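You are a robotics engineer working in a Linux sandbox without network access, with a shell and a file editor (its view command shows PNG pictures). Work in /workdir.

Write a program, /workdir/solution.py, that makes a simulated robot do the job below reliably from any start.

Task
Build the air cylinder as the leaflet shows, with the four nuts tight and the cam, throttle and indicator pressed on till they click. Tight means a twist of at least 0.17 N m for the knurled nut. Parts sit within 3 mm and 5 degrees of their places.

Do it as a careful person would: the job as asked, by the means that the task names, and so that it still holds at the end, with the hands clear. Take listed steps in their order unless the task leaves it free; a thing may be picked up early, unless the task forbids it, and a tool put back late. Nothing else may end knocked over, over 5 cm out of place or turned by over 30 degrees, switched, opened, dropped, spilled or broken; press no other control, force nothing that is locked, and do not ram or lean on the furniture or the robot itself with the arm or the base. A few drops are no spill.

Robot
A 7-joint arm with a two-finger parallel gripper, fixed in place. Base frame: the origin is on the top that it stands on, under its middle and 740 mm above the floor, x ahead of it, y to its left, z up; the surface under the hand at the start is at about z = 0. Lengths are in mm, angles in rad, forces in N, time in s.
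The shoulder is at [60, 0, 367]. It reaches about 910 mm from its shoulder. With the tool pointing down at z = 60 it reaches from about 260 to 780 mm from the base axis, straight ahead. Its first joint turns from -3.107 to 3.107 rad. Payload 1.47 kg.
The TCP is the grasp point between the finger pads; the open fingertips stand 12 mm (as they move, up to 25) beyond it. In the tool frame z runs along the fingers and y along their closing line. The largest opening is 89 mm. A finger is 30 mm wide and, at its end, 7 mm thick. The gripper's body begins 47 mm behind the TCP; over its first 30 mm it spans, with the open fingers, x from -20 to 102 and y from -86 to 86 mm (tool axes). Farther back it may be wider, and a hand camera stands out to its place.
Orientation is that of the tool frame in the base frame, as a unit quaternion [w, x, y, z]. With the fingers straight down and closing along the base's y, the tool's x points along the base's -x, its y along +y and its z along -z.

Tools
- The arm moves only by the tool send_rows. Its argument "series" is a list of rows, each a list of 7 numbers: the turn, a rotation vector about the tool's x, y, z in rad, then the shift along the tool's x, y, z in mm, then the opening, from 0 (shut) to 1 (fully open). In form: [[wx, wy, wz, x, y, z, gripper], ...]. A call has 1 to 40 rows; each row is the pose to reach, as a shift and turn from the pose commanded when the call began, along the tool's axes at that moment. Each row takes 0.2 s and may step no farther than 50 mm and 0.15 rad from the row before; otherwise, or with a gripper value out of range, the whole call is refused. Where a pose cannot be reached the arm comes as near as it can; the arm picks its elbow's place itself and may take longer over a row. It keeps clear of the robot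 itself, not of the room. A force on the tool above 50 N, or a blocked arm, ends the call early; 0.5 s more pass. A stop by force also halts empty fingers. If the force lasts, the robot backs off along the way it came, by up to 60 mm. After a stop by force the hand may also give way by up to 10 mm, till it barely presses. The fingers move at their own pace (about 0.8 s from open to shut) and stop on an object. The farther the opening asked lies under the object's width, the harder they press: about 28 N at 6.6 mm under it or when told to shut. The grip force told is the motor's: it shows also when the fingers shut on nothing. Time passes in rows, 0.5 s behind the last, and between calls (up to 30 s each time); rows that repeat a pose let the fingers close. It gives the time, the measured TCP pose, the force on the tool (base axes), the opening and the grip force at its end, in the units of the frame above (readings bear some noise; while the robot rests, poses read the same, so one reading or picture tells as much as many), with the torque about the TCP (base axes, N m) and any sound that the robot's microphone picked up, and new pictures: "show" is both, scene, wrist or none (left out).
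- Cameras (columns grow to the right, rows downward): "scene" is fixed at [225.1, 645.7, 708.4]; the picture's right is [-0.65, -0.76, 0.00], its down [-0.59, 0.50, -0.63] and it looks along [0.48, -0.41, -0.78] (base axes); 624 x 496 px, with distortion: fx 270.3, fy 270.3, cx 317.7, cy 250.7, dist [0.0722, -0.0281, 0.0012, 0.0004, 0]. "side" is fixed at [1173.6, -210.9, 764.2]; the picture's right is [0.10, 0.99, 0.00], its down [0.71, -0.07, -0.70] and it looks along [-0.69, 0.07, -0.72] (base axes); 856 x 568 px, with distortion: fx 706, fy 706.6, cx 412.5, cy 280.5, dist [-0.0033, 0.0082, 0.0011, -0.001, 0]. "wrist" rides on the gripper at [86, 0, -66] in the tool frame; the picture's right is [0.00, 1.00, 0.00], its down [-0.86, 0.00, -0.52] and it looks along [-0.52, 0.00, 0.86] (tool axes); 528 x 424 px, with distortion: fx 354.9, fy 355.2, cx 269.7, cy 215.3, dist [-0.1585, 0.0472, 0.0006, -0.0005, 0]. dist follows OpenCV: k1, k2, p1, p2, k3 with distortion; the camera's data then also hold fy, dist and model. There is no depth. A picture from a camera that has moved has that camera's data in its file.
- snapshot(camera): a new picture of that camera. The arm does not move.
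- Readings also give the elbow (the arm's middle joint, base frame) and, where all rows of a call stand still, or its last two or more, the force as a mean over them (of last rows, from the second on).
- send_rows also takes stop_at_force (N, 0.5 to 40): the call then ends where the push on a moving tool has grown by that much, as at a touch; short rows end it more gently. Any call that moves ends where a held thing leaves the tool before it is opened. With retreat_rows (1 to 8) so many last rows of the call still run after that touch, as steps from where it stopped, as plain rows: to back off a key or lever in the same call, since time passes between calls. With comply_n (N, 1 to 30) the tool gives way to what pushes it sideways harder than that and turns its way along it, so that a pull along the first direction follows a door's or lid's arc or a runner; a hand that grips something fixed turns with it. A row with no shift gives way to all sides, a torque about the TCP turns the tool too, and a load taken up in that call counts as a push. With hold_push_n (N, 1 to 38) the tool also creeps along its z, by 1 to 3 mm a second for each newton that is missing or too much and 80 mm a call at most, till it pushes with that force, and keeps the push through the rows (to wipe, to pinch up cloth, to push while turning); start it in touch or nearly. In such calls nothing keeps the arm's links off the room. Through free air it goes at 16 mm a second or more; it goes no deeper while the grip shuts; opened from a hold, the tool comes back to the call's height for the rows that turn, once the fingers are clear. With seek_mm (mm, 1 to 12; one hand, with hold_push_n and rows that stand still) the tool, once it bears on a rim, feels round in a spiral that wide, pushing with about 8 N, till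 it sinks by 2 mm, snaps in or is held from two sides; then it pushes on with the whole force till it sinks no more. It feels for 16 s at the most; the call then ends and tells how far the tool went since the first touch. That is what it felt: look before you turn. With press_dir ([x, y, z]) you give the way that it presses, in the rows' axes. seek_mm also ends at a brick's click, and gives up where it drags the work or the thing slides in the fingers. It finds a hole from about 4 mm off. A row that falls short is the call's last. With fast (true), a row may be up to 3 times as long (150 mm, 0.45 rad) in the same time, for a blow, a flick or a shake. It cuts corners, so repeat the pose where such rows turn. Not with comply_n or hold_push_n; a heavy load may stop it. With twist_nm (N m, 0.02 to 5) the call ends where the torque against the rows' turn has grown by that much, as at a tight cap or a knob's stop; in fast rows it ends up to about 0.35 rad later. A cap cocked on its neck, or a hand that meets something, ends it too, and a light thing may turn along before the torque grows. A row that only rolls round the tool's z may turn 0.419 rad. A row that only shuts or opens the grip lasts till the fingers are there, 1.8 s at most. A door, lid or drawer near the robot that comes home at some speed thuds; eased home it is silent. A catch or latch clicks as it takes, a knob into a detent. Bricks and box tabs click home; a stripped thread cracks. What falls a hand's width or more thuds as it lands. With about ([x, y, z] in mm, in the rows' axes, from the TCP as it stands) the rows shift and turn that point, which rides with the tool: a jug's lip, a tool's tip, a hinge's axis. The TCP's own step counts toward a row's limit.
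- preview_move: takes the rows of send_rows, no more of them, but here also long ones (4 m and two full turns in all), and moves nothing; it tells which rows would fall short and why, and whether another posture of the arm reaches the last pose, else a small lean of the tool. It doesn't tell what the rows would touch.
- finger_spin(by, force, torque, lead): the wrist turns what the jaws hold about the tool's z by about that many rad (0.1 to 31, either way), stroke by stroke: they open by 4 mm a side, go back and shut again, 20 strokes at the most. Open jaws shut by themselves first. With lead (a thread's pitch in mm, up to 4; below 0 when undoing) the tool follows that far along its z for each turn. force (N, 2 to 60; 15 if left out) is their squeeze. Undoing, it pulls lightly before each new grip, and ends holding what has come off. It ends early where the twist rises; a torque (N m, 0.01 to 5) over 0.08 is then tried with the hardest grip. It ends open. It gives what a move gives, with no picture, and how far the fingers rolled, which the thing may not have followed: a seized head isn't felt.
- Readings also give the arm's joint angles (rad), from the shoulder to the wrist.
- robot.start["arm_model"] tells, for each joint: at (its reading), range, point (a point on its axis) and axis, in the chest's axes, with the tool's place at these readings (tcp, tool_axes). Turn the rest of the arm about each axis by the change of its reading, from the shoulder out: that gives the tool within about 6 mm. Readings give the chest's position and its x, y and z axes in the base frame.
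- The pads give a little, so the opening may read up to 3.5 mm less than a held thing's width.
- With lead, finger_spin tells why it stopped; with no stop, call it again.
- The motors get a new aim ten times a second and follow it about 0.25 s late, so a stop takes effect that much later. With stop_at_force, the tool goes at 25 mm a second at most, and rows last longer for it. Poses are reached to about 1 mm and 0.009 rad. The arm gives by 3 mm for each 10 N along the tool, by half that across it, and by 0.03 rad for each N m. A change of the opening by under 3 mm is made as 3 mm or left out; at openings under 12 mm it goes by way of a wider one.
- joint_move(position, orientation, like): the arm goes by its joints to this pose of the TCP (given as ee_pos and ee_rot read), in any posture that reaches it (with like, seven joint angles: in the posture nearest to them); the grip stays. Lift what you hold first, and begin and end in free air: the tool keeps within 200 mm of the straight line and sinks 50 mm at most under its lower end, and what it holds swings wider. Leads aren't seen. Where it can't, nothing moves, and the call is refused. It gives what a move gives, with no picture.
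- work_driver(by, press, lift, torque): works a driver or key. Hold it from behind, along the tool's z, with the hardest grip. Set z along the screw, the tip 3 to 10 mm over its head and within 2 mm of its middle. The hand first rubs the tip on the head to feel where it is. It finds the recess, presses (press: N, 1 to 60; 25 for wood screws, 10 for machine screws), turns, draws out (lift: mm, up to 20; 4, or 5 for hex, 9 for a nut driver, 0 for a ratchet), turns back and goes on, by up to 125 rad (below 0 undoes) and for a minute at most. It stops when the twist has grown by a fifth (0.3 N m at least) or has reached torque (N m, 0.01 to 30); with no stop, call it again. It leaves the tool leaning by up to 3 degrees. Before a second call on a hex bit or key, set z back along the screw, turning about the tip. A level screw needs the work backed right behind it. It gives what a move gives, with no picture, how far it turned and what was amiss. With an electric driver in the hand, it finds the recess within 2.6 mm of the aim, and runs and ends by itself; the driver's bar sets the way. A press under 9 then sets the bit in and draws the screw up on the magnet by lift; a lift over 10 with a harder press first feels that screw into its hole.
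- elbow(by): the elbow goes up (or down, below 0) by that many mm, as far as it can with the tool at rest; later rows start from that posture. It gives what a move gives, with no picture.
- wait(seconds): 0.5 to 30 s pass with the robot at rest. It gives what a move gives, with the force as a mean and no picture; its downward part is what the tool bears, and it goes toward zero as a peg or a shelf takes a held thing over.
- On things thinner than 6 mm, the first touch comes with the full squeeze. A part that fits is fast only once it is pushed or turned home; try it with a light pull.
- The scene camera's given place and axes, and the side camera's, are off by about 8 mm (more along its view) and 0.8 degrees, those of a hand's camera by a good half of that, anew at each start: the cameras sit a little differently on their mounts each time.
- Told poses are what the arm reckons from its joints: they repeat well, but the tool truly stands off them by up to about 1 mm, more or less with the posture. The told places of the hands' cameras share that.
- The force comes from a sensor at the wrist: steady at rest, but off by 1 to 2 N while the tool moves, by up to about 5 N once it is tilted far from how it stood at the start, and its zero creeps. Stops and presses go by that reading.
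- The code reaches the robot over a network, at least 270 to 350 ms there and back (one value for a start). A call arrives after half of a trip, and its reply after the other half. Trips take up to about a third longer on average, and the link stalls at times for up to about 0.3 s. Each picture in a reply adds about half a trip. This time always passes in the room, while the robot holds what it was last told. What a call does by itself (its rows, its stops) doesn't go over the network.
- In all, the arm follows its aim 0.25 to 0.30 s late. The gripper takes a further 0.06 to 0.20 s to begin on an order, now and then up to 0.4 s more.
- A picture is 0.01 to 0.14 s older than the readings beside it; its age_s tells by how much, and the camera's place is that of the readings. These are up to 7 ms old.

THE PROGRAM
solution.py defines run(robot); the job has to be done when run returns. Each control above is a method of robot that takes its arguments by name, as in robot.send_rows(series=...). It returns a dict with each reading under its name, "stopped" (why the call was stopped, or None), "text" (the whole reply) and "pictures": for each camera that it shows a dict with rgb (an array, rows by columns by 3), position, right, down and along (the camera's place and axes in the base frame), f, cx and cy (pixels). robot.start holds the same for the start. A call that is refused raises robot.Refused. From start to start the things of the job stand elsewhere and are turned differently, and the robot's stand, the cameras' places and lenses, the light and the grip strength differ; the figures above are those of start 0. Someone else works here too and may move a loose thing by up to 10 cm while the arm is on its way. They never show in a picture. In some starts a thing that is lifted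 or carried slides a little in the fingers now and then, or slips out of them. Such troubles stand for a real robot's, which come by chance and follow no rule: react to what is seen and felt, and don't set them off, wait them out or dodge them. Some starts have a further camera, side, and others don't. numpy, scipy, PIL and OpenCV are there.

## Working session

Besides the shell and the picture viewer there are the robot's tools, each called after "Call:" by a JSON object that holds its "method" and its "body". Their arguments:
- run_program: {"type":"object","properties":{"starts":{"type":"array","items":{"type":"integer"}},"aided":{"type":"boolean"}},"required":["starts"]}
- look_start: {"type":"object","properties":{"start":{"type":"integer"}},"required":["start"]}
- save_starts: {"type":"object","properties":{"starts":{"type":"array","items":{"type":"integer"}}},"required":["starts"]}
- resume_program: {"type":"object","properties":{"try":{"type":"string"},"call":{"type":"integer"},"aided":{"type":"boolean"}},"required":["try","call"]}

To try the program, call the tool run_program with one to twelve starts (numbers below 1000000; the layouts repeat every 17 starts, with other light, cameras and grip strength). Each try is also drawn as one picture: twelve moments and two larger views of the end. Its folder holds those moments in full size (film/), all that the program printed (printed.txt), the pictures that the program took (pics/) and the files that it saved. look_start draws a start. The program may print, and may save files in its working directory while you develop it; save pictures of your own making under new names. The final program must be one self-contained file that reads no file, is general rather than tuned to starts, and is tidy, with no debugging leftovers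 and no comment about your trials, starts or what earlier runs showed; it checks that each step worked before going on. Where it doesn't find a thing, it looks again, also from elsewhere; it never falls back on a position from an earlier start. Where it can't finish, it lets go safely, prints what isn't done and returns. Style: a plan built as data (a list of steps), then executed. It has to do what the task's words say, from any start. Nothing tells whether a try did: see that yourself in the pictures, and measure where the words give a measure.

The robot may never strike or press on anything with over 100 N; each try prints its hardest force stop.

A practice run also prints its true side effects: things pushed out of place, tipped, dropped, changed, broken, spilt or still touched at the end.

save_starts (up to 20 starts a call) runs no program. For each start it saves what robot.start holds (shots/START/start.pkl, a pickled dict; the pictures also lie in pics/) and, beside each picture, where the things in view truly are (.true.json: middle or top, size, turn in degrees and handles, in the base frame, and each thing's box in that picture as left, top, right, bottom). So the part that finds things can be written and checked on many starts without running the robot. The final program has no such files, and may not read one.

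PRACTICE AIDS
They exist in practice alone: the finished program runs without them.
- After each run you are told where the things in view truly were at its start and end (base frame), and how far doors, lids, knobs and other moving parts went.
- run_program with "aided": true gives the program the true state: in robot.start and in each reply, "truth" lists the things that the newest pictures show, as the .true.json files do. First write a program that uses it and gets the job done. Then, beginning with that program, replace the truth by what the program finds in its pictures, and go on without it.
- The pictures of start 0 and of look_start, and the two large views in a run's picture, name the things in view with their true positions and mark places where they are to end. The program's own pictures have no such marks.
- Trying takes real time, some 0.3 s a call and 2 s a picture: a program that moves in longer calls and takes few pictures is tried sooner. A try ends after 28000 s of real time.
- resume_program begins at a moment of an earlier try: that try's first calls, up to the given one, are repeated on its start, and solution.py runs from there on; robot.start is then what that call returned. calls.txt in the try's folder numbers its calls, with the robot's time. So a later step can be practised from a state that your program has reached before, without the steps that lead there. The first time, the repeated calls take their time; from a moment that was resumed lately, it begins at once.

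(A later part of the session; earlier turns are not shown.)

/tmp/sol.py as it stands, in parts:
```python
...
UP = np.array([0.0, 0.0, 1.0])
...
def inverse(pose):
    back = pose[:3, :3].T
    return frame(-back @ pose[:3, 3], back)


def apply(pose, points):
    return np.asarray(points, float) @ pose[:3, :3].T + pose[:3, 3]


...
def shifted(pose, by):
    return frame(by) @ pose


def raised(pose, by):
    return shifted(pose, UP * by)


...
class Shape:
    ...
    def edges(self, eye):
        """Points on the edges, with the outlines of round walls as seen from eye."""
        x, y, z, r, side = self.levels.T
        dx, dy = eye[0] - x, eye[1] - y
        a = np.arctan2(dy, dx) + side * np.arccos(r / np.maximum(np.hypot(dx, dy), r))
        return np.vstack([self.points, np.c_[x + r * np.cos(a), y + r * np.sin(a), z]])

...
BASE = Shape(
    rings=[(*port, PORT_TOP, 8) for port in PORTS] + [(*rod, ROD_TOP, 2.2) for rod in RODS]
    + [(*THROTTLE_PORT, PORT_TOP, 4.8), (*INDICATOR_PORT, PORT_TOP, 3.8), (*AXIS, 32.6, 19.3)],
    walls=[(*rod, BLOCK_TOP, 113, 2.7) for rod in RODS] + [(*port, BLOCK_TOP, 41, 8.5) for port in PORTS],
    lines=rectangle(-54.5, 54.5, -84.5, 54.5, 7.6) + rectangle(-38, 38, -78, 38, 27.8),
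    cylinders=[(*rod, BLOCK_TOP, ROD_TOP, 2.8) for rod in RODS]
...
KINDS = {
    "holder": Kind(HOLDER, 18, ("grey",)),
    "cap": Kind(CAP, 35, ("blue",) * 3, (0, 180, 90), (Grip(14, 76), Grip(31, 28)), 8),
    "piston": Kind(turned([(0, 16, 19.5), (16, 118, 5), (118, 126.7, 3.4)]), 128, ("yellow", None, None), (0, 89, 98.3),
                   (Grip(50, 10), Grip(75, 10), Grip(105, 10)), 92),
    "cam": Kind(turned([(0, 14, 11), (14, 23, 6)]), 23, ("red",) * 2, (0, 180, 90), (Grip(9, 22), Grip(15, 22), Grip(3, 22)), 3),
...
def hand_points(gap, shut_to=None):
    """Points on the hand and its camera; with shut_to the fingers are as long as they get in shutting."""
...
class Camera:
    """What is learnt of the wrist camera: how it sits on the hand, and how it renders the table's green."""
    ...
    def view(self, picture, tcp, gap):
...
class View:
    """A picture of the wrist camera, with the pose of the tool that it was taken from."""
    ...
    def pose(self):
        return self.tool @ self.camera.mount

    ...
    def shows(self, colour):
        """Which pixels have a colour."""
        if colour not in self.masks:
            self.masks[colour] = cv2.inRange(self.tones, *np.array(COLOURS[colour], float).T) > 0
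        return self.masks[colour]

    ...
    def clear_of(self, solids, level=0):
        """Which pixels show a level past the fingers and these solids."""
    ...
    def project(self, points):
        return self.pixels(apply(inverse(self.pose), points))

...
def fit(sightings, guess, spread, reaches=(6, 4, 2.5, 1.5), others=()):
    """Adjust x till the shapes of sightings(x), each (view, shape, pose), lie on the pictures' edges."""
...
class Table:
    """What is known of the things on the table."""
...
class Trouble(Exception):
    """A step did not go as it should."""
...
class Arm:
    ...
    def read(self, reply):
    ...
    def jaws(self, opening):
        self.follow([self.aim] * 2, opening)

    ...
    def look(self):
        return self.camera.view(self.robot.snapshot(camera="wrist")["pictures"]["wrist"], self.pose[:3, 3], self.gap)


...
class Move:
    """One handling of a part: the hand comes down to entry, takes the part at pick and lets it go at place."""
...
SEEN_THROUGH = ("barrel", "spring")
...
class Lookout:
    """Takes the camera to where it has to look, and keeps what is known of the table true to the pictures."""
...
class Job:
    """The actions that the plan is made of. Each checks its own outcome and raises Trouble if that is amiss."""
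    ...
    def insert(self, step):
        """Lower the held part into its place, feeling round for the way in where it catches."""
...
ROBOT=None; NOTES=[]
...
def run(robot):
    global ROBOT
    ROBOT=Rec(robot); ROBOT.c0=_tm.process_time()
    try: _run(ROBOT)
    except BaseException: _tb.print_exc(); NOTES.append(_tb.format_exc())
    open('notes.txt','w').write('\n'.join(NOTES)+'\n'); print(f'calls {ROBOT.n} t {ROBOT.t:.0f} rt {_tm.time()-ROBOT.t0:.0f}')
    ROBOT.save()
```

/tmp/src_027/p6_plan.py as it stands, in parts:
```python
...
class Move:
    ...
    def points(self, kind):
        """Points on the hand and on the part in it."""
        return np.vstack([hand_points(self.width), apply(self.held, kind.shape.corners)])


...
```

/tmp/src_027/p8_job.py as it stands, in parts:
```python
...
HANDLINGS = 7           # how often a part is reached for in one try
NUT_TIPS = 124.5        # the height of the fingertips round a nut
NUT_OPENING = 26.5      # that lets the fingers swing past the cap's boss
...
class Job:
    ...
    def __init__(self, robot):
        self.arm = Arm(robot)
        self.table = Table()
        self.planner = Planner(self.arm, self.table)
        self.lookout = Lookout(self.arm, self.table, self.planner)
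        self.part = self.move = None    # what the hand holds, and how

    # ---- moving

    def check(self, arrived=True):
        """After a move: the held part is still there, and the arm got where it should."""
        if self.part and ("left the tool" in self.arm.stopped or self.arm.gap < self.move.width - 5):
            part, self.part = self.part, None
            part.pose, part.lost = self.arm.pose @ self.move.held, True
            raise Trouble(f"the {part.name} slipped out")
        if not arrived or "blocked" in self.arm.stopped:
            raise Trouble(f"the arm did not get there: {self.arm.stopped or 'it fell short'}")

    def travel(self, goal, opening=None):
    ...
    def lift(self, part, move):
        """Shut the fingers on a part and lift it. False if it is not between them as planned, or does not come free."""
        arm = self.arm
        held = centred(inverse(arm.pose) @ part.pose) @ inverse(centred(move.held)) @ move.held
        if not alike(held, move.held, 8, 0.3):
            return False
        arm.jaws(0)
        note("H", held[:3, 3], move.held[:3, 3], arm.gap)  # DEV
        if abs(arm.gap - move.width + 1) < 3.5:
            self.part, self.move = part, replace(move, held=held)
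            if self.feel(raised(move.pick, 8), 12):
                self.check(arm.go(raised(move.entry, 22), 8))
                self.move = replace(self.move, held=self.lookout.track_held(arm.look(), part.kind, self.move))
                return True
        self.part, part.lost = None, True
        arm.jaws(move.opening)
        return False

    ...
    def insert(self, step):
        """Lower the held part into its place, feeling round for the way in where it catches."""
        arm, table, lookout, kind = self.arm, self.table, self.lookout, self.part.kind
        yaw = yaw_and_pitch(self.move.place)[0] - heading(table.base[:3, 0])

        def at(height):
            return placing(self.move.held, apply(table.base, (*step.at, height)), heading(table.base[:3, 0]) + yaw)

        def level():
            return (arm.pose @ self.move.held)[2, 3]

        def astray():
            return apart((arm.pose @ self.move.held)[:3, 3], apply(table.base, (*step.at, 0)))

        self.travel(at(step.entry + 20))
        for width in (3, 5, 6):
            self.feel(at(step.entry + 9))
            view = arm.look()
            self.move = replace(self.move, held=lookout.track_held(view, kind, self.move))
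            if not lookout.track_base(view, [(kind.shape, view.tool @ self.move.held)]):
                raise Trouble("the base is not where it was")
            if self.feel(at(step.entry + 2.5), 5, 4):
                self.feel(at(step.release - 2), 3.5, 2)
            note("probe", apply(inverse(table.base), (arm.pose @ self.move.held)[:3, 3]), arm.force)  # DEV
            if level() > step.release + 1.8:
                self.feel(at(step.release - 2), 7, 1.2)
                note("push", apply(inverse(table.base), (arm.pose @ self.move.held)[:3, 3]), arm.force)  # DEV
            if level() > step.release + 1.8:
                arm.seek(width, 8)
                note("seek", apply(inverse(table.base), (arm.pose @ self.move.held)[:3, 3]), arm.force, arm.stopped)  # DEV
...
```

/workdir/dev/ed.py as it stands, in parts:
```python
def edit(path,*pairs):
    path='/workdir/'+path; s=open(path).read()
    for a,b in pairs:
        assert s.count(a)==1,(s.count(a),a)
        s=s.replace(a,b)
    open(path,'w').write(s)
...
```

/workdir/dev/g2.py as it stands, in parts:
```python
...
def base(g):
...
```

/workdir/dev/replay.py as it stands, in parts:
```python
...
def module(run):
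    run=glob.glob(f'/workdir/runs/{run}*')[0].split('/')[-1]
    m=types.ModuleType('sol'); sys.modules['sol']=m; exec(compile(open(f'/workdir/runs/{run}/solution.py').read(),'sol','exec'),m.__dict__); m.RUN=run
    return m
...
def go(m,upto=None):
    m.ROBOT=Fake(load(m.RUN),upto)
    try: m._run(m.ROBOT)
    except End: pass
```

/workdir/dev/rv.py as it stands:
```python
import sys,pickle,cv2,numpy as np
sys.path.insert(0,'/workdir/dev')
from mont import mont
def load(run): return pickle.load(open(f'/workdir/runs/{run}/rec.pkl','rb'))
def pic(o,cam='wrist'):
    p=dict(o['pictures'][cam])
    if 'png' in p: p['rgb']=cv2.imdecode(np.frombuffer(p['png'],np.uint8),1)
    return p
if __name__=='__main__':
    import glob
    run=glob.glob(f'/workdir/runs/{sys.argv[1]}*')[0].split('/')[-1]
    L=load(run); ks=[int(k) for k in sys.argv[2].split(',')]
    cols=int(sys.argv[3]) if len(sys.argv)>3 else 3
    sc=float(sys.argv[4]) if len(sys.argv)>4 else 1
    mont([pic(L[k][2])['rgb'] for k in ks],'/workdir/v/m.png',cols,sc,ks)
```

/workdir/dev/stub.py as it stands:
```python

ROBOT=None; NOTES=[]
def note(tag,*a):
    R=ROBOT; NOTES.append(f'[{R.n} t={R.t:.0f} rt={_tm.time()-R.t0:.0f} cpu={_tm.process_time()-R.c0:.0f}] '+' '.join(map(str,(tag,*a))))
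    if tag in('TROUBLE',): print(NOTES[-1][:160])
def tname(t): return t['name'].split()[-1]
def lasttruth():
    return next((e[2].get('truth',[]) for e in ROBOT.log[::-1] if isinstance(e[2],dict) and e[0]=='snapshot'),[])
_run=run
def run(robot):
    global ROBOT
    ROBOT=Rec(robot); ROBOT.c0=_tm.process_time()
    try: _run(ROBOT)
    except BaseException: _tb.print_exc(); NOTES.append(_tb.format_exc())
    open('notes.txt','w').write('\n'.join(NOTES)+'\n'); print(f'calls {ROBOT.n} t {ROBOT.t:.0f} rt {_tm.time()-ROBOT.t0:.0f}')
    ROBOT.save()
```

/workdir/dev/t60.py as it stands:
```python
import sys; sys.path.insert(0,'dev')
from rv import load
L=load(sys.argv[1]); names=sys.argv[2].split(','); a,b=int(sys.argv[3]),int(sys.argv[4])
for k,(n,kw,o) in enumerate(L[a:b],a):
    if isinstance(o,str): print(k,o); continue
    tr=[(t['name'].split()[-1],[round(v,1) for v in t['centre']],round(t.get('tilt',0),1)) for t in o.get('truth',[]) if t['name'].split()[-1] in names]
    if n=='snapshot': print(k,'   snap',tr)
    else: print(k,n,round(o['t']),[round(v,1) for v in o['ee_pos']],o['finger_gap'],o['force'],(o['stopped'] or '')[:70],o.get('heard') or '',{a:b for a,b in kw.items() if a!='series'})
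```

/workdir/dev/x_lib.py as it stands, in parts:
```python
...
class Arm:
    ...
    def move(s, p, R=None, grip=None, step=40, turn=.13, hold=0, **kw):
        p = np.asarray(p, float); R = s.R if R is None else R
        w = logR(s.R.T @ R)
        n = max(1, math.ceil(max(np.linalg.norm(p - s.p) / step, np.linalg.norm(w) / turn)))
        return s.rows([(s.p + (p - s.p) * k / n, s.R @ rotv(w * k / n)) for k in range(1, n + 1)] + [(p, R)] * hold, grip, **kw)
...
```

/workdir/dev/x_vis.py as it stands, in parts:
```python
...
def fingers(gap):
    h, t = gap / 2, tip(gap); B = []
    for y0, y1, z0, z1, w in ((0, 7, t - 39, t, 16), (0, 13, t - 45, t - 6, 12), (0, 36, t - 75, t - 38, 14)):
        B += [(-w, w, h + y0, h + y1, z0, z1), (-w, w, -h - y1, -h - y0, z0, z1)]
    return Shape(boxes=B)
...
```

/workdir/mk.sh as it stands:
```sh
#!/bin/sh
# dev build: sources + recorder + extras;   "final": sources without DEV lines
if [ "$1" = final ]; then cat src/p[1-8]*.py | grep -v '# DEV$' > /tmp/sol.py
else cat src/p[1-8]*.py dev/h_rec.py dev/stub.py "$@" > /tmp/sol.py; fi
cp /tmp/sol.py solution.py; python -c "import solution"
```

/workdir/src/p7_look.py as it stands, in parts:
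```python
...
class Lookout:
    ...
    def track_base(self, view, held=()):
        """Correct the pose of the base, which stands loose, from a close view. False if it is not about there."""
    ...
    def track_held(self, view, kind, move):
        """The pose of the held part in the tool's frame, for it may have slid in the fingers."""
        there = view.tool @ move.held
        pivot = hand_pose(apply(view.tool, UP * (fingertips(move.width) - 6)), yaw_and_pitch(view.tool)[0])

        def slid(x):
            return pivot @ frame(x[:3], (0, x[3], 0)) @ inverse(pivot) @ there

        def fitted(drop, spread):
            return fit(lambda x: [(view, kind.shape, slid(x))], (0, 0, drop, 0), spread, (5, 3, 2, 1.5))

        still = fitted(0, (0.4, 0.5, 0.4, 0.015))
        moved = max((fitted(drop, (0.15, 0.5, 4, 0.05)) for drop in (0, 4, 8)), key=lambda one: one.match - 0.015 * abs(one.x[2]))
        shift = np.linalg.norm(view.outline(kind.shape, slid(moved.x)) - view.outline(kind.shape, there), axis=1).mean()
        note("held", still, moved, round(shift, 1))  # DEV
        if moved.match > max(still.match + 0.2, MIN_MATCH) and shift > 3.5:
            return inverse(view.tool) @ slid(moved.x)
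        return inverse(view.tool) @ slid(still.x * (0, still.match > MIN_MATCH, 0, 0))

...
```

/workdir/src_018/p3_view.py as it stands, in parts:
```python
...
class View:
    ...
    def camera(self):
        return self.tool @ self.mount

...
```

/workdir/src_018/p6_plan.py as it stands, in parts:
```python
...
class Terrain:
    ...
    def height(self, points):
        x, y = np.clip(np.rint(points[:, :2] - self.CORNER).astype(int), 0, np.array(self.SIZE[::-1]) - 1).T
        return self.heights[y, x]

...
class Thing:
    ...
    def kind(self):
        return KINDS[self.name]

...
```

```bash
cd /workdir; cat > dev/t62.py <<'E'
# dump the views of track_held and is_seated calls
import sys,pickle; sys.path.insert(0,'dev')
from replay import *
for spec in sys.argv[1:]:
    run,_,upto=spec.partition(':')
    m=module(run); OUT=[]
    oi=m.View.__init__
    def init(s,camera,picture,tool,gap,green,oi=oi): oi(s,camera,picture,tool,gap,green); s.raw=(picture,tool,gap,green); s.k=m.ROBOT.n; s.truth=m.ROBOT.truth
    m.View.__init__=init
    def pack(v): return dict(raw=v.raw,mount=v.camera.mount,k=v.k,truth=v.truth)
    th=m.Lookout.track_held
    def track_held(s,view,kind,move,th=th):
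        r=th(s,view,kind,move); name=next(n for n,k in m.KINDS.items() if k is kind)
        OUT.append(dict(what='held',view=pack(view),name=name,held=move.held,width=move.width,final=move.final,result=r)); return r
    m.Lookout.track_held=track_held
    se=m.Lookout.is_seated
    def is_seated(s,step,views,*a,se=se):
        def tap():
            for v in views:
                try: yield v
                finally: OUT.append(dict(what='seat',view=pack(v),name=step.name,seat=step.seat,base=s.table.base,built=[(b.name,b.seat) for b in s.table.built if b is not step]))
        g=tap(); r=se(s,step,g,*a); g.close(); return r
    m.Lookout.is_seated=is_seated
    try: go(m,int(upto) if upto else None)
    except Exception as e: print('ERR',e)
    pickle.dump(OUT,open(f'cache/hs_{m.RUN}.pkl','wb')); print(m.RUN,len(OUT),flush=True)
E
export OMP_NUM_THREADS=1 OPENBLAS_NUM_THREADS=1
(python dev/t62.py 029_start282:135 025_start223 025_start224 025_start225 025_start226 025_start227 025_start230 024_start204 024_start205 024_start206 > /tmp/hs1.txt 2>&1 &)
(python dev/t62.py 025_start231 025_start233 025_start234 025_start235 025_start236 025_start237 024_start208 024_start211 024_start212 > /tmp/hs2.txt 2>&1 &)
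for f in runs/02[45]*/notes.txt; do grep -A6 "move piston" $f | grep " held " | head -2 | sed 's/.*held//; s/Fit(x=array(//g; s/match=\(0\...\)[0-9]*/\1/g' ; done | head -40
```

```text
 [-0.39,  0.03,  0.38, -0.  ]), 0.68, count=156) [-0.11,  0.02,  0.25, -0.  ]), 0.68, count=156) 0.6
 [-0.29, -0.14,  0.27, -0.  ]), 0.75, count=156) [-0.07, -0.15,  0.12, -0.  ]), 0.77, count=156) 0.7
 [-0.24, -0.11,  0.1 , -0.  ]), 0.75, count=156) [-0.05, -0.1 ,  0.01, -0.01]), 0.78, count=155) 0.8
 [-0.33, -0.05,  0.21, -0.  ]), 0.70, count=156) [-0.07, -0.04,  0.01, -0.01]), 0.70, count=156) 0.7
 [-0.41, -0.42, -0.23, -0.  ]), 0.68, count=155) [-0.06, -0.4 , -0.62, -0.  ]), 0.64, count=153) 1.4
 [-0.39,  0.12, -0.24, -0.  ]), 0.68, count=153) [-0.06,  0.13, -0.61, -0.  ]), 0.68, count=154) 1.2
 [ 0.2 ,  0.07, -0.03, -0.  ]), 0.81, count=48) [-0.02,  0.03,  2.56, -0.02]), 0.66, count=47) 7.3
 [ 0.22,  0.18,  0.24, -0.01]), 0.41, count=152) [0.05, 0.2 , 7.35, 0.  ]), 0.73, count=154) 11.2
 [-0.22, -0.21,  0.28, -0.  ]), 0.69, count=156) [-0.07, -0.21,  0.17, -0.  ]), 0.68, count=156) 0.8
 [-0.22,  0.07,  0.26, -0.  ]), 0.69, count=156) [-0.07,  0.07,  0.16, -0.  ]), 0.68, count=156) 0.6
 [ 0.03,  0.41,  0.36, -0.  ]), 0.73, count=157) [-0.03,  0.42,  0.44, -0.  ]), 0.74, count=157) 1.1
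 [ 0.15, -0.08,  0.77,  0.  ]), 0.75, count=154) [-0.08, -0.07,  1.76,  0.  ]), 0.78, count=155) 2.7
 [-0.71,  0.09, -0.01,  0.  ]), 0.50, count=42) [ 0.01,  0.18,  4.47, -0.02]), 0.60, count=55) 12.3
 [-0.16, -0.05,  0.04, -0.  ]), 0.70, count=156) [-0.04, -0.05, -0.06, -0.  ]), 0.70, count=156) 0.5
 [ 0.32, -0.05,  0.09, -0.02]), 0.62, count=42) [ 0.04,  0.02,  1.5 , -0.02]), 0.58, count=42) 7.1
 [-0.43,  0.05, -0.  ,  0.  ]), 0.72, count=155) [-0.06,  0.02, -0.3 , -0.  ]), 0.76, count=155) 0.8
 [ 0.04, -0.05,  0.24, -0.  ]), 0.71, count=153) [-0.01, -0.01,  0.69, -0.01]), 0.72, count=153) 0.9
 [-0.02, -0.08,  0.36, -0.  ]), 0.77, count=151) [-0.04, -0.08,  0.39, -0.  ]), 0.77, count=151) 0.6
 [-0.45, -0.39,  0.05,  0.01]), 0.56, count=94) [ 0.04, -0.06,  4.32,  0.01]), 0.59, count=95) 1.6
 [-0.09, -0.12,  0.25, -0.  ]), 0.70, count=155) [-0.04, -0.13,  0.46, -0.01]), 0.70, count=155) 0.9
 [ 0.04,  0.22,  0.12, -0.01]), 0.71, count=157) [-0.  ,  0.22,  0.16, -0.  ]), 0.71, count=157) 0.8
 [-0.15, -0.13,  0.07, -0.  ]), 0.71, count=156) [-0.03, -0.13,  0.01, -0.  ]), 0.72, count=156) 0.6
 [ 0.08, -0.37,  0.27,  0.  ]), 0.76, count=154) [-0.01, -0.37,  0.37,  0.  ]), 0.76, count=154) 1.0
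 [ 0.07, -0.03,  0.31,  0.  ]), 0.74, count=153) [-0.01, -0.04,  0.4 ,  0.  ]), 0.74, count=153) 0.7
 [-0.12, -0.19,  0.19,  0.  ]), 0.73, count=157) [-0.05, -0.19,  0.14,  0.  ]), 0.72, count=157) 0.5
 [-0.12,  0.02,  0.18,  0.  ]), 0.73, count=157) [-0.04,  0.01,  0.12,  0.  ]), 0.72, count=157) 0.2
 [ 0.08,  0.16,  0.25, -0.  ]), 0.71, count=158) [ 0.01,  0.16,  0.32, -0.  ]), 0.71, count=158) 0.6
 [ 0.  , -0.15,  0.3 , -0.  ]), 0.72, count=159) [-0.03, -0.15,  0.35, -0.  ]), 0.70, count=158) 0.7
 [ 0.15,  0.18,  0.07, -0.01]), 0.62, count=39) [ 0.05,  0.19,  1.71, -0.01]), 0.58, count=38) 5.7
 [ 0.14,  0.12,  0.37, -0.  ]), 0.72, count=157) [-0.01,  0.12,  0.5 , -0.  ]), 0.74, count=157) 0.8
 [ 0.13, -0.03,  0.08, -0.  ]), 0.71, count=154) [ 0.03, -0.03,  0.18, -0.  ]), 0.73, count=154) 0.3
 [ 0.14, -0.08,  0.17, -0.  ]), 0.73, count=154) [ 0.02, -0.08,  0.25, -0.  ]), 0.72, count=154) 0.4
 [-0.26, -0.06,  0.17, -0.01]), 0.73, count=157) [-0.07, -0.06,  0.01, -0.01]), 0.72, count=157) 0.8
 [-0.27,  0.03,  0.16, -0.01]), 0.78, count=157) [-0.08,  0.04,  0.  , -0.01]), 0.78, count=157) 0.8
 [ 0.05,  0.33, -0.29, -0.01]), 0.75, count=152) [ 0.05,  0.32, -0.33, -0.01]), 0.75, count=152) 1.2
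 [ 0.13, -0.08, -0.18, -0.01]), 0.73, count=152) [ 0.05, -0.08, -0.21, -0.01]), 0.74, count=152) 0.9
 [-0.12,  0.08, -0.02, -0.  ]), 0.69, count=155) [-0.03,  0.08, -0.06, -0.  ]), 0.70, count=155) 0.3
 [-0.23, -0.1 , -0.07,  0.  ]), 0.72, count=155) [-0.05, -0.1 , -0.21, -0.  ]), 0.72, count=155) 0.5
 [ 0.02, -0.13, -0.06, -0.  ]), 0.57, count=49) [ 0.07,  0.06,  9.08, -0.01]), 0.74, count=55) 21.7
 [-0.  ,  0.23, -0.11, -0.  ]), 0.68, count=157) [ 0.01,  0.23, -0.11, -0.  ]), 0.68, count=157) 0.6
```

```bash
cd /workdir; PYTHONPATH=dev python - <<'E'
from ed import *
edit('src/p6_plan.py',
('''        """Points on the hand and on the part in it."""
        return np.vstack([hand_points(self.width), apply(self.held, kind.shape.corners)])
''','''        """Points on the hand and on the part in it, also for when that has slid down by a fifth of its height."""
        corners = apply(self.held, kind.shape.corners)
        return np.vstack([hand_points(self.width), corners, corners + UP * kind.height / 5])
'''))
edit('src/p7_look.py',
('''        moved = max((fitted(drop, (0.15, 0.5, 4, 0.05)) for drop in (0, 4, 8)), key=lambda one: one.match - 0.015 * abs(one.x[2]))
''','''        moved = max((fitted(drop, (0.15, 0.5, 4, 0.05)) for drop in range(0, max(kind.height // 4, 8) + 1, 4)),
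                    key=lambda one: one.match - 0.015 * min(abs(one.x[2]), 12))
'''))
edit('src/p8_job.py',
('''        self.part = self.move = None    # what the hand holds, and how
''','''        self.part = self.move = None    # what the hand holds, and how
        self.gap = 0                    # of the fingers when they took it
'''),
('''        """After a move: the held part is still there, and the arm got where it should."""
        if self.part and ("left the tool" in self.arm.stopped or self.arm.gap < self.move.width - 5):
            part, self.part = self.part, None
            part.pose, part.lost = self.arm.pose @ self.move.held, True
            raise Trouble(f"the {part.name} slipped out")
        if not arrived or "blocked" in self.arm.stopped:
            raise Trouble(f"the arm did not get there: {self.arm.stopped or 'it fell short'}")
''','''        """After a move: the part is still held as it was taken, and the arm got where it should."""
        arm, part = self.arm, self.part
        if part and ("left the tool" in arm.stopped or arm.gap < 2):
            part.pose, part.lost, self.part = arm.pose @ self.move.held, True, None
            raise Trouble(f"the {part.name} slipped out")
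        if part and arm.gap < self.gap - 2:
            self.gap = arm.gap
            raise Trouble(f"the {part.name} hangs by a thinner end")
        if not arrived or "blocked" in arm.stopped:
            raise Trouble(f"the arm did not get there: {arm.stopped or 'it fell short'}")

    def check_hold(self, view):
        """Follow the held part where it has slid a little in the fingers."""
        before = self.move.held
        self.move = replace(self.move, held=self.lookout.track_held(view, self.part.kind, self.move))
        if np.linalg.norm((self.move.held - before)[:3, 3]) > MAX_SLIDE:
            raise Trouble(f"the {self.part.name} has slid in the fingers")
'''),
('''            self.part, self.move = part, replace(move, held=held)
''','''            self.part, self.move, self.gap = part, replace(move, held=held), arm.gap
'''),
('''                self.move = replace(self.move, held=self.lookout.track_held(arm.look(), part.kind, self.move))
''','''                self.check_hold(arm.look())
'''),
('''            self.move = replace(self.move, held=lookout.track_held(view, kind, self.move))
            if not lookout.track_base(view, [(kind.shape, view.tool @ self.move.held)]):
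                raise Trouble("the base is not where it was")
''','''            self.check_hold(view)
            if not self.lookout.track_base(view, [(self.part.kind.shape, view.tool @ self.move.held)]):
                raise Trouble("the base is not where it was")
            if level() > step.entry + 15:
                raise Trouble(f"the {step.name} meets something on its way in")
'''),
('''        arm, table, lookout, kind = self.arm, self.table, self.lookout, self.part.kind
''','''        arm, table = self.arm, self.table
'''),
('''NUT_TIPS = 124.5 ''','''MAX_SLIDE = 14          # of a part in the fingers; after more it is put back and taken anew
NUT_TIPS = 124.5 '''))
E
sed -n 1,45p src/p8_job.py; cat /tmp/hs1.txt /tmp/hs2.txt; cat dev/x_drop.py
```

```text
# ---------------------------------------------------------------- the job

HOME = np.array([580, 0, 400])  # a place in free air
TRIES = 8               # of one step
HANDLINGS = 7           # how often a part is reached for in one try
MAX_SLIDE = 14          # of a part in the fingers; after more it is put back and taken anew
NUT_TIPS = 124.5        # the height of the fingertips round a nut
NUT_OPENING = 26.5      # that lets the fingers swing past the cap's boss
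NUT_SWING = 2.6         # of the hand, either way from its azimuth
NUT_STROKES, NUT_ROUNDS = 40, 4
NUT_GIVE = 0.35         # a nut that turns farther than this till it meets the cap was loose
SEATED = 0.13           # the twist at which a nut has met the cap
TIGHT = (0.25, 0.21)    # the twist aimed at, and the one that does where the pads slip first; 0.17 is asked for


class Job:
    """The actions that the plan is made of. Each checks its own outcome and raises Trouble if that is amiss."""

    def __init__(self, robot):
        self.arm = Arm(robot)
        self.table = Table()
        self.planner = Planner(self.arm, self.table)
        self.lookout = Lookout(self.arm, self.table, self.planner)
        self.part = self.move = None    # what the hand holds, and how
        self.gap = 0                    # of the fingers when they took it

    # ---- moving

    def check(self, arrived=True):
        """After a move: the part is still held as it was taken, and the arm got where it should."""
        arm, part = self.arm, self.part
        if part and ("left the tool" in arm.stopped or arm.gap < 2):
            part.pose, part.lost, self.part = arm.pose @ self.move.held, True, None
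            raise Trouble(f"the {part.name} slipped out")
        if part and arm.gap < self.gap - 2:
            self.gap = arm.gap
            raise Trouble(f"the {part.name} hangs by a thinner end")
        if not arrived or "blocked" in arm.stopped:
            raise Trouble(f"the arm did not get there: {arm.stopped or 'it fell short'}")

    def check_hold(self, view):
        """Follow the held part where it has slid a little in the fingers."""
        before = self.move.held
        self.move = replace(self.move, held=self.lookout.track_held(view, self.part.kind, self.move))
        if np.linalg.norm((self.move.held - before)[:3, 3]) > MAX_SLIDE:
[111 t=270 rt=18 cpu=19] TROUBLE the sleeve is not in its place
029_start282 19
The air cylinder is built.
025_start223 55
# practice only: lets parts go on the way, to exercise the recovery
LIMIT_S, LIMIT_CALLS = 2000, 1400
TRIES = 3
PLAN = [replace(s, turn=min(s.turn, 0), needed=s.name in ('table','barrel','piston','cap')) for s in PLAN if s.name not in ('nuts','cylinder')]
_rng = None; _dropped = set(); _cur = [None]
_travel = Job.travel
def travel(self, goal, opening=None):
    global _rng
    _rng = _rng or np.random.default_rng(int(abs(self.table.base[0, 3]) * 1000))
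    if self.part and id(self.part) not in _dropped:
        _dropped.add(id(self.part)); NOTES.append('')
        if _rng.random() < (0.35 if self.part.name in ('barrel','piston','cap') else 1):
            arm = self.arm; poses, _ = self.planner.route(arm.aim, arm.joints, goal, self.move.points(self.part.kind), self.part)
            k = int(_rng.integers(0, max(min(len(poses) - 3, 14), 1))); poses = poses[:k + 5]; rows = [arm.row(p) for p in poses]
            for r in rows[k:]: r[6] = min((self.move.width + 14) / MAX_GAP, 1)
            arm.command(arm.robot.send_rows, series=rows); arm.aim = arm.pose; arm.jaws(0)
            note('DROP', self.part.name, arm.pose[:3, 3], k, len(poses))
            arm.stopped = 'the held thing left the tool'; self.check()
    _travel(self, goal, opening)
Job.travel = travel
def screw_on(self, step):
    if step not in self.table.built: self.bring(step)
    self.run_down(step.at, 10, (NUT_SWING, -NUT_SWING), 0.4); self.let_go(5)
PLAN = [replace(s, action=screw_on, home=118) if s.name == 'nut' else s for s in PLAN]
_perform = Job.perform
def perform(self, step):
    trouble = _perform(self, step)
    if trouble and step.name in KINDS:
        part = min((t for t in self.table.loose if t.name == step.name), key=lambda t: id(t) not in _dropped, default=None)
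        if part and part.lost: self.table.loose.remove(part)
        elif part: self.table.loose.remove(part); self.table.fixtures.append((part.kind.shape, part.pose))
    return trouble
Job.perform = perform
```

```bash
cd /workdir; cat > dev/t63.py <<'E'
import sys,glob,pickle; sys.path.insert(0,'/workdir'); sys.path.insert(0,'dev')
import types
src=''.join(open(f).read() for f in sorted(glob.glob('src/p[1-8]*.py')))
LAST=[]
def note(tag,*a): LAST[:]=a
exec(src)
np.set_printoptions(precision=2,suppress=True,linewidth=200)
def mkview(d):
    c=Camera(); c.mount=d['mount']; return View(c,*d['raw'])
lk=Lookout(None,Table(),None)
if __name__=='__main__':
  for f in sorted(glob.glob('cache/hs_*.pkl')):
    for e in pickle.load(open(f,'rb')):
        if e['what']!='held': continue
        v=mkview(e['view']); kind=KINDS[e['name']]; mv=Move(None,None,e['width'],0,e['held'])
        r=lk.track_held(v,kind,mv); d=np.linalg.norm((r-e['held'])[:3,3]); d0=np.linalg.norm((e['result']-e['held'])[:3,3])
        mid=apply(v.tool@r,UP*kind.height/2)
        tr=[np.array(t['centre']) for t in e['view']['truth'] if t['name'].split()[-1]==e['name']]
        err=min((t-mid for t in tr),key=np.linalg.norm) if tr else np.zeros(3)
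        if d>2 or d0>2 or np.linalg.norm(err)>3.5: print(f[9:-4],e['view']['k'],e['name'],f'old {d0:.1f} new {d:.1f} err',err,f'still {LAST[0].match:.2f} moved {LAST[1].match:.2f}',LAST[1].x,flush=True)
E
sleep 420; cat /tmp/hs1.txt /tmp/hs2.txt | grep start; python dev/t63.py
```

```text
029_start282 19
025_start223 55
025_start224 55
025_start225 60
025_start226 55
025_start227 55
025_start230 54
024_start204 55
024_start205 52
024_start206 54
025_start231 55
025_start233 57
025_start234 53
025_start235 62
025_start236 61
025_start237 58
024_start208 59
024_start211 56
024_start212 58
024_start208 70 piston old 7.4 new 7.4 err [ 0.24 -0.29 -0.02] still 0.42 moved 0.73 [0.05 0.2  7.35 0.  ]
024_start211 155 cap old 3.5 new 3.5 err [-0.35 -0.31 -0.25] still 0.29 moved 0.60 [-0.14  0.11  3.45  0.01]
024_start212 486 throttle old 0.1 new 0.1 err [ 4.15 -0.16  0.64] still 0.35 moved 0.35 [-0.01  0.14 -0.49 -0.01]
024_start212 490 throttle old 2.2 new 2.2 err [ 1.01 -0.13 -0.68] still 0.34 moved 0.59 [0.01 0.26 2.11 0.02]
025_start225 42 barrel old 0.0 new 0.0 err [-0.02  1.17 -3.81] still 0.29 moved 0.36 [-0.11  0.17  3.37 -0.01]
025_start225 49 barrel old 0.0 new 0.0 err [ 0.54  0.26 -3.7 ] still 0.25 moved 0.43 [-0.23  0.12  3.45 -0.  ]
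025_start226 479 indicator old 0.0 new 0.0 err [ 4.31 -0.02  0.46] still 0.32 moved 0.31 [ 0.02 -0.96  0.23 -0.03]
025_start231 139 cap old 2.6 new 2.6 err [ 0.03 -0.82 -0.92] still 0.32 moved 0.73 [ 0.15  0.06  2.58 -0.01]
025_start233 54 piston old 0.1 new 0.1 err [-0.35 -0.39 -9.62] still 0.57 moved 0.74 [ 0.07  0.06  9.08 -0.01]
025_start235 477 bush old 7.3 new 7.3 err [ 0.65 -1.28 -0.53] still 0.19 moved 0.59 [-0.    0.04  6.17  0.07]
029_start282 70 piston old 0.0 new 22.8 err [ 0.12  2.   -0.67] still 0.30 moved 0.66 [ 0.03  0.36 22.74 -0.02]
029_start282 73 piston old 0.0 new 0.0 err [  1.8  -11.65 -26.32] still 0.26 moved 0.25 [-0.    0.91  0.04 -0.01]
029_start282 79 piston old 0.0 new 0.0 err [  2.81 -23.46 -23.35] still 0.22 moved 0.20 [-0.    0.49 -0.14 -0.02]
```

```bash
cd /workdir; cat > dev/t64.py <<'E'
exec(open('/workdir/dev/t63.py').read().split("if __name__")[0])
import collections
R=collections.defaultdict(list)
def tint(view,kind,pose,hiding):
    hull=np.vstack([h for h,c in zip(kind.shape.hulls,kind.colours) if c==kind.colours[0]])
    lo,hi=hull.min(0),hull.max(0)
    own=kind.shape.edges(apply(inverse(pose),view.pose[:3,3]))
    mask=cv2.fillConvexPoly(np.zeros(view.size[::-1],np.uint8),cv2.convexHull(np.rint(view.project(apply(pose,hull))).astype(np.int32)),1)>0
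    clear=view.clear_of(hiding,round(apply(pose,hull)[:,2].max()))
    m=mask&clear
    return (view.shows(kind.colours[0])|view.glare)[m].mean() if m.sum()>30 else -1, int(m.sum())
for f in sorted(glob.glob('cache/hs_*.pkl')):
    for e in pickle.load(open(f,'rb')):
        if e['what']!='seat': continue
        v=mkview(e['view']); kind=KINDS[e['name']]; base=e['base']
        hiding=[(BASE,base)]+[(KINDS[n].shape,base@s) for n,s in e['built'] if n not in SEEN_THROUGH]
        found=fit(lambda x:[(v,kind.shape,shifted(base@e['seat'],x))],(0,0,0),(0.7,0.7,1.5),(3,2,1.5),hiding)
        t=tint(v,kind,base@e['seat'],hiding)
        if '029' in f: print(e['view']['k'],e['name'],round(found.match,2),found.count,t)
        else: R[e['name']].append((round(found.match,2),round(float(t[0]),2),t[1]))
for n,r in R.items():
    r=np.array(r); print(n,len(r),'match',np.percentile(r[:,0],[0,10,50]),'tint',np.sort(r[:,1])[:8],np.median(r[:,1]),'px',r[:,2].min())
E
python dev/t64.py
```

```text
61 barrel 0.67 161 (np.float64(0.30686773255813954), 11008)
84 piston 0.13 179 (np.float64(0.0), 2922)
86 piston 0.16 170 (np.float64(0.0), 1690)
88 piston 0.43 176 (np.float64(0.0), 1383)
105 sleeve 0.16 61 (np.float64(0.11976047904191617), 668)
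107 sleeve 0.02 50 (np.float64(0.0), 932)
109 sleeve 0.11 48 (np.float64(0.0), 443)
111 sleeve 0.16 67 (np.float64(0.09812108559498957), 958)
117 sleeve 0.0 50 (np.float64(0.0), 940)
119 sleeve 0.14 48 (np.float64(0.0), 468)
121 sleeve 0.17 49 (np.float64(0.08105263157894736), 950)
barrel 18 match [0.49 0.53 0.65] tint [0.05 0.06 0.07 0.16 0.19 0.21 0.22 0.23] 0.245 px 10138.0
piston 18 match [0.46 0.51 0.58] tint [0.14 0.14 0.15 0.15 0.16 0.16 0.17 0.17] 0.17 px 2759.0
sleeve 18 match [0.51 0.57 0.63] tint [0.35 0.35 0.35 0.42 0.42 0.42 0.43 0.44] 0.45 px 589.0
spring 18 match [0.39 0.4  0.55] tint [0.76 0.76 0.77 0.77 0.78 0.78 0.78 0.78] 0.795 px 2966.0
cap 36 match [0.41 0.74 0.81] tint [0.67 0.67 0.68 0.69 0.69 0.69 0.7  0.7 ] 0.8 px 6946.0
nut 150 match [0.65 0.77 0.87] tint [-1.   -1.   -1.   -1.   -1.   -1.    0.38  0.44] 0.7 px 0.0
bush 36 match [0.62 0.7  0.84] tint [0.22 0.22 0.24 0.24 0.26 0.27 0.28 0.28] 0.395 px 498.0
cam 58 match [0.33 0.4  0.52] tint [0.88 0.89 0.9  0.92 0.92 0.92 0.93 0.93] 0.96 px 1124.0
throttle 61 match [0.   0.46 0.81] tint [-1. -1. -1. -1. -1. -1. -1.  0.] 0.69 px 0.0
indicator 56 match [0.   0.4  0.59] tint [-1. -1. -1. -1. -1.  0.  0.  0.] 0.265 px 0.0
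```

```bash
cd /workdir; grep -n -A40 "DONE press on: throttle" runs/029_start282/notes.txt | cut -c1-230 | head -50; grep -c hidden runs/029_start282/notes.txt; python dev/t60.py 029_start282 indicator 1170 1202 | cut -c1-170
```

```text
418:[1189 t=3078 rt=2855 cpu=398] DONE press on: throttle None
419-[1191 t=3086 rt=2861 cpu=400] move indicator [250.92  -1.13  27.19  -0.58   0.  ] [385.23  -0.47  27.19  -2.51   0.  ] False
420-[1193 t=3093 rt=2866 cpu=400] spot indicator [ 0.79 -0.81 -0.  ] 0.0 1.46 True
421-[1196 t=3102 rt=2873 cpu=401] spot indicator [-0.29  0.13  0.  ] 0.0 1.01 True
422-[1197 t=3105 rt=2874 cpu=401] H [25.77 -0.   20.07] [27.   -0.   19.19] 16.0
423-[1200 t=3108 rt=2878 cpu=401] held Fit(x=array([-0.43,  0.4 , -0.36,  0.  ]), match=0.7295717663235135, count=72) Fit(x=array([-0.03,  0.39, -0.8 ,  0.  ]), match=0.6648779975043403, count=72) 2.1
424-Traceback (most recent call last):
425-  File "solution.py", line 1971, in run
426-    try: _run(ROBOT)
427-         ~~~~^^^^^^^
428-  File "solution.py", line 1904, in run
429-    trouble = job.perform(step)
430-  File "solution.py", line 1852, in perform
431-    step.action(self, step)
432-    ~~~~~~~~~~~^^^^^^^^^^^^
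433-  File "solution.py", line 1793, in press_on
434-    self.bring(step)
435-    ~~~~~~~~~~^^^^^^
436-  File "solution.py", line 1691, in bring
437-    self.put_down(move.place)
438-    ~~~~~~~~~~~~~^^^^^^^^^^^^
439-  File "solution.py", line 1633, in put_down
440-    if self.feel(raised(place, 5)):
441-       ~~~~~~~~~^^^^^^^^^^^^^^^^^^
442-  File "solution.py", line 1559, in feel
443-    free = self.arm.go(goal, step, rest=1, stop_at_force=force)
444-  File "solution.py", line 869, in go
445-    return self.follow([blend(self.aim, pose, k / count) for k in range(1, count + 1)] + [pose] * rest, **options)
446-           ~~~~~~~~~~~^^^^^^^^^^^^^^^^^^^^^^^^^^^^^^^^^^^^^^^^^^^^^^^^^^^^^^^^^^^^^^^^^^^^^^^^^^^^^^^^^^^^^^^^^^^^
447-  File "solution.py", line 856, in follow
448-    self.command(self.robot.send_rows, series=[self.row(pose) for pose in some], **options)
449-    ~~~~~~~~~~~~^^^^^^^^^^^^^^^^^^^^^^^^^^^^^^^^^^^^^^^^^^^^^^^^^^^^^^^^^^^^^^^^^^^^^^^^^^^
450-  File "solution.py", line 842, in command
451-    self.read(control(**arguments))
452-              ~~~~~~~^^^^^^^^^^^^^
453-  File "solution.py", line 1939, in call
454-    if _tm.time() - s.t0 > LIMIT_S or s.n > LIMIT_CALLS: raise Watchdog()
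455-                                                         ^^^^^^^^^^^^^^^^
456-<run_path>.Watchdog
457-
0
1170    snap [('indicator', [168.0, -234.0, 8.0], 90)]
1171 send_rows 3035 [466.3, -221.7, 27.6] 16.8 [-0.2, -0.2, 0.7]   {}
1172 send_rows 3036 [465.9, -222.0, 35.4] 16.8 [-0.2, -0.1, 0.5]   {'stop_at_force': 12}
1173 send_rows 3038 [465.4, -221.8, 50.1] 16.8 [-0.4, -0.2, 0.2]   {}
1174    snap [('indicator', [168.0, -234.0, 8.0], 90)]
1175 send_rows 3044 [264.5, -291.9, 189.5] 16.8 [-0.1, 0.4, 0.4]   {}
1176 send_rows 3049 [263.9, -292.9, 97.4] 16.8 [-0.1, 0.8, 0.6]   {'stop_at_force': 5}
1177    snap [('indicator', [168.0, -234.0, 8.0], 90)]
1178 send_rows 3051 [262.6, -292.7, 91.1] 16.8 [-0.3, 0.4, 0.3]   {'stop_at_force': 5}
1179 send_rows 3053 [262.8, -292.6, 77.7] 16.8 [-0.3, 0.6, 0.4]   {'stop_at_force': 3.5}
1180 send_rows 3055 [262.6, -292.6, 77.7] 28.9 [-0.4, 0.7, 0.7]   {}
1181 send_rows 3057 [262.8, -292.8, 121.0] 28.9 [-0.3, 0.4, 0.3]   {}
1182    snap [('indicator', [168.0, -234.0, 8.0], 90)]
1183 send_rows 3061 [280.9, -290.1, 189.7] 0.0 [-0.2, -0.1, 0.4]   {}
1184 send_rows 3070 [280.7, -290.1, 110.5] 0.0 [-0.1, 0.1, 0.5]   {'stop_at_force': 4}
1185 send_rows 3072 [280.8, -290.3, 105.7] 0.0 [-0.2, 0.3, 1.2] stopped in row 4: the force on the tool changed by as much as was aske  {'stop_at_force': 4}
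1186 send_rows 3075 [281.1, -290.3, 104.9] 0.0 [-0.2, 0.4, 1.6] stopped in row 10: the force on the tool changed by as much as was ask snap {'stop_at_force': 28}
1187 send_rows 3076 [279.8, -289.4, 105.8] 0.0 [0.0, 0.2, 0.4]   {}
1188 send_rows 3078 [280.0, -289.7, 169.6] 0.0 [0.2, 0.2, 0.4]   {}
1189    snap [('indicator', [168.0, -234.0, 8.0], 90)]
1190 send_rows 3084 [580.0, 0.4, 398.9] 0.0 [-0.2, -0.1, 0.6]   {}
1191 joint_move 3086 [580.1, 0.3, 399.4] 0.0 [-0.2, -0.1, 0.5]   {'position': [580.0, 0.0, 400.0], 'orientation': [0.0, 1.0, 0.0, 0.0], 'like': [1.4610637757024387e-05, 0
1192 send_rows 3093 [168.1, -229.2, 171.0] 88.4 [0.0, 0.2, 0.2]   {}
1193    snap [('indicator', [168.0, -234.0, 8.0], 90)]
1194 send_rows 3096 [168.5, -229.5, 171.2] 32.4 [0.0, 0.1, 0.3]   {}
1195 send_rows 3102 [169.8, -228.7, 28.0] 32.0 [-0.3, -0.3, 0.7]   {'stop_at_force': 5}
1196    snap [('indicator', [168.0, -234.0, 8.0], 90)]
1197 send_rows 3105 [169.7, -228.6, 28.0] 16.0 [-0.2, -0.2, 0.7]   {}
1198 send_rows 3106 [168.8, -228.7, 35.0] 16.0 [0.1, -0.3, 0.2]   {'stop_at_force': 12}
1199 send_rows 3108 [168.8, -228.5, 49.6] 16.0 [-0.1, -0.3, 0.8]   {}
1200    snap [('indicator', [168.0, -234.0, 29.0], 90)]
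1201 send_rows 3113 [402.6, -175.3, 74.0] 16.0 [0.0, -0.2, 0.4]   {}
```

```bash
cd /workdir; cat > dev/x_slide.py <<'E'
# practice only: lets parts slide in the fingers
LIMIT_S, LIMIT_CALLS = 1500, 500
PLAN = PLAN[:6]
_rng = None; _slid = set()
_hold = Job.check_hold
SL = dict(piston=(14, 32), barrel=(10, 18), spring=(8, 14), sleeve=(5, 10), cap=(4, 8))
def check_hold(self, view):
    global _rng
    _rng = _rng or np.random.default_rng(int(abs(self.table.base[0, 3]) * 1000))
    name, arm = self.part.name, self.arm
    if name in _slid or not self.move.final: return _hold(self, view)
    _slid.add(name); late = _rng.random() < 0.6; s = _rng.uniform(*SL[name]); up = arm.aim; g = self.gap
    if late: _hold(self, view)
    arm.go(raised(self.move.pick, 0.5), 5, rest=1); arm.jaws(self.move.width + 8); arm.go(raised(self.move.pick, s), 5, rest=1); arm.jaws(0)
    arm.go(raised(up, max(s - 22, 0)), 8, rest=1)
    note('TROUBLE', 'inject', name, round(s, 1), 'late' if late else 'early', g, arm.gap)
    if not late: _hold(self, arm.look())
Job.check_hold = check_hold
E
sed -i 's/except BaseException: _tb.print_exc(); NOTES/except BaseException as e: print("ENDED", repr(e)); NOTES/' dev/h_rec.py; ./mk.sh dev/x_slide.py
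```

```text
(no output)
```

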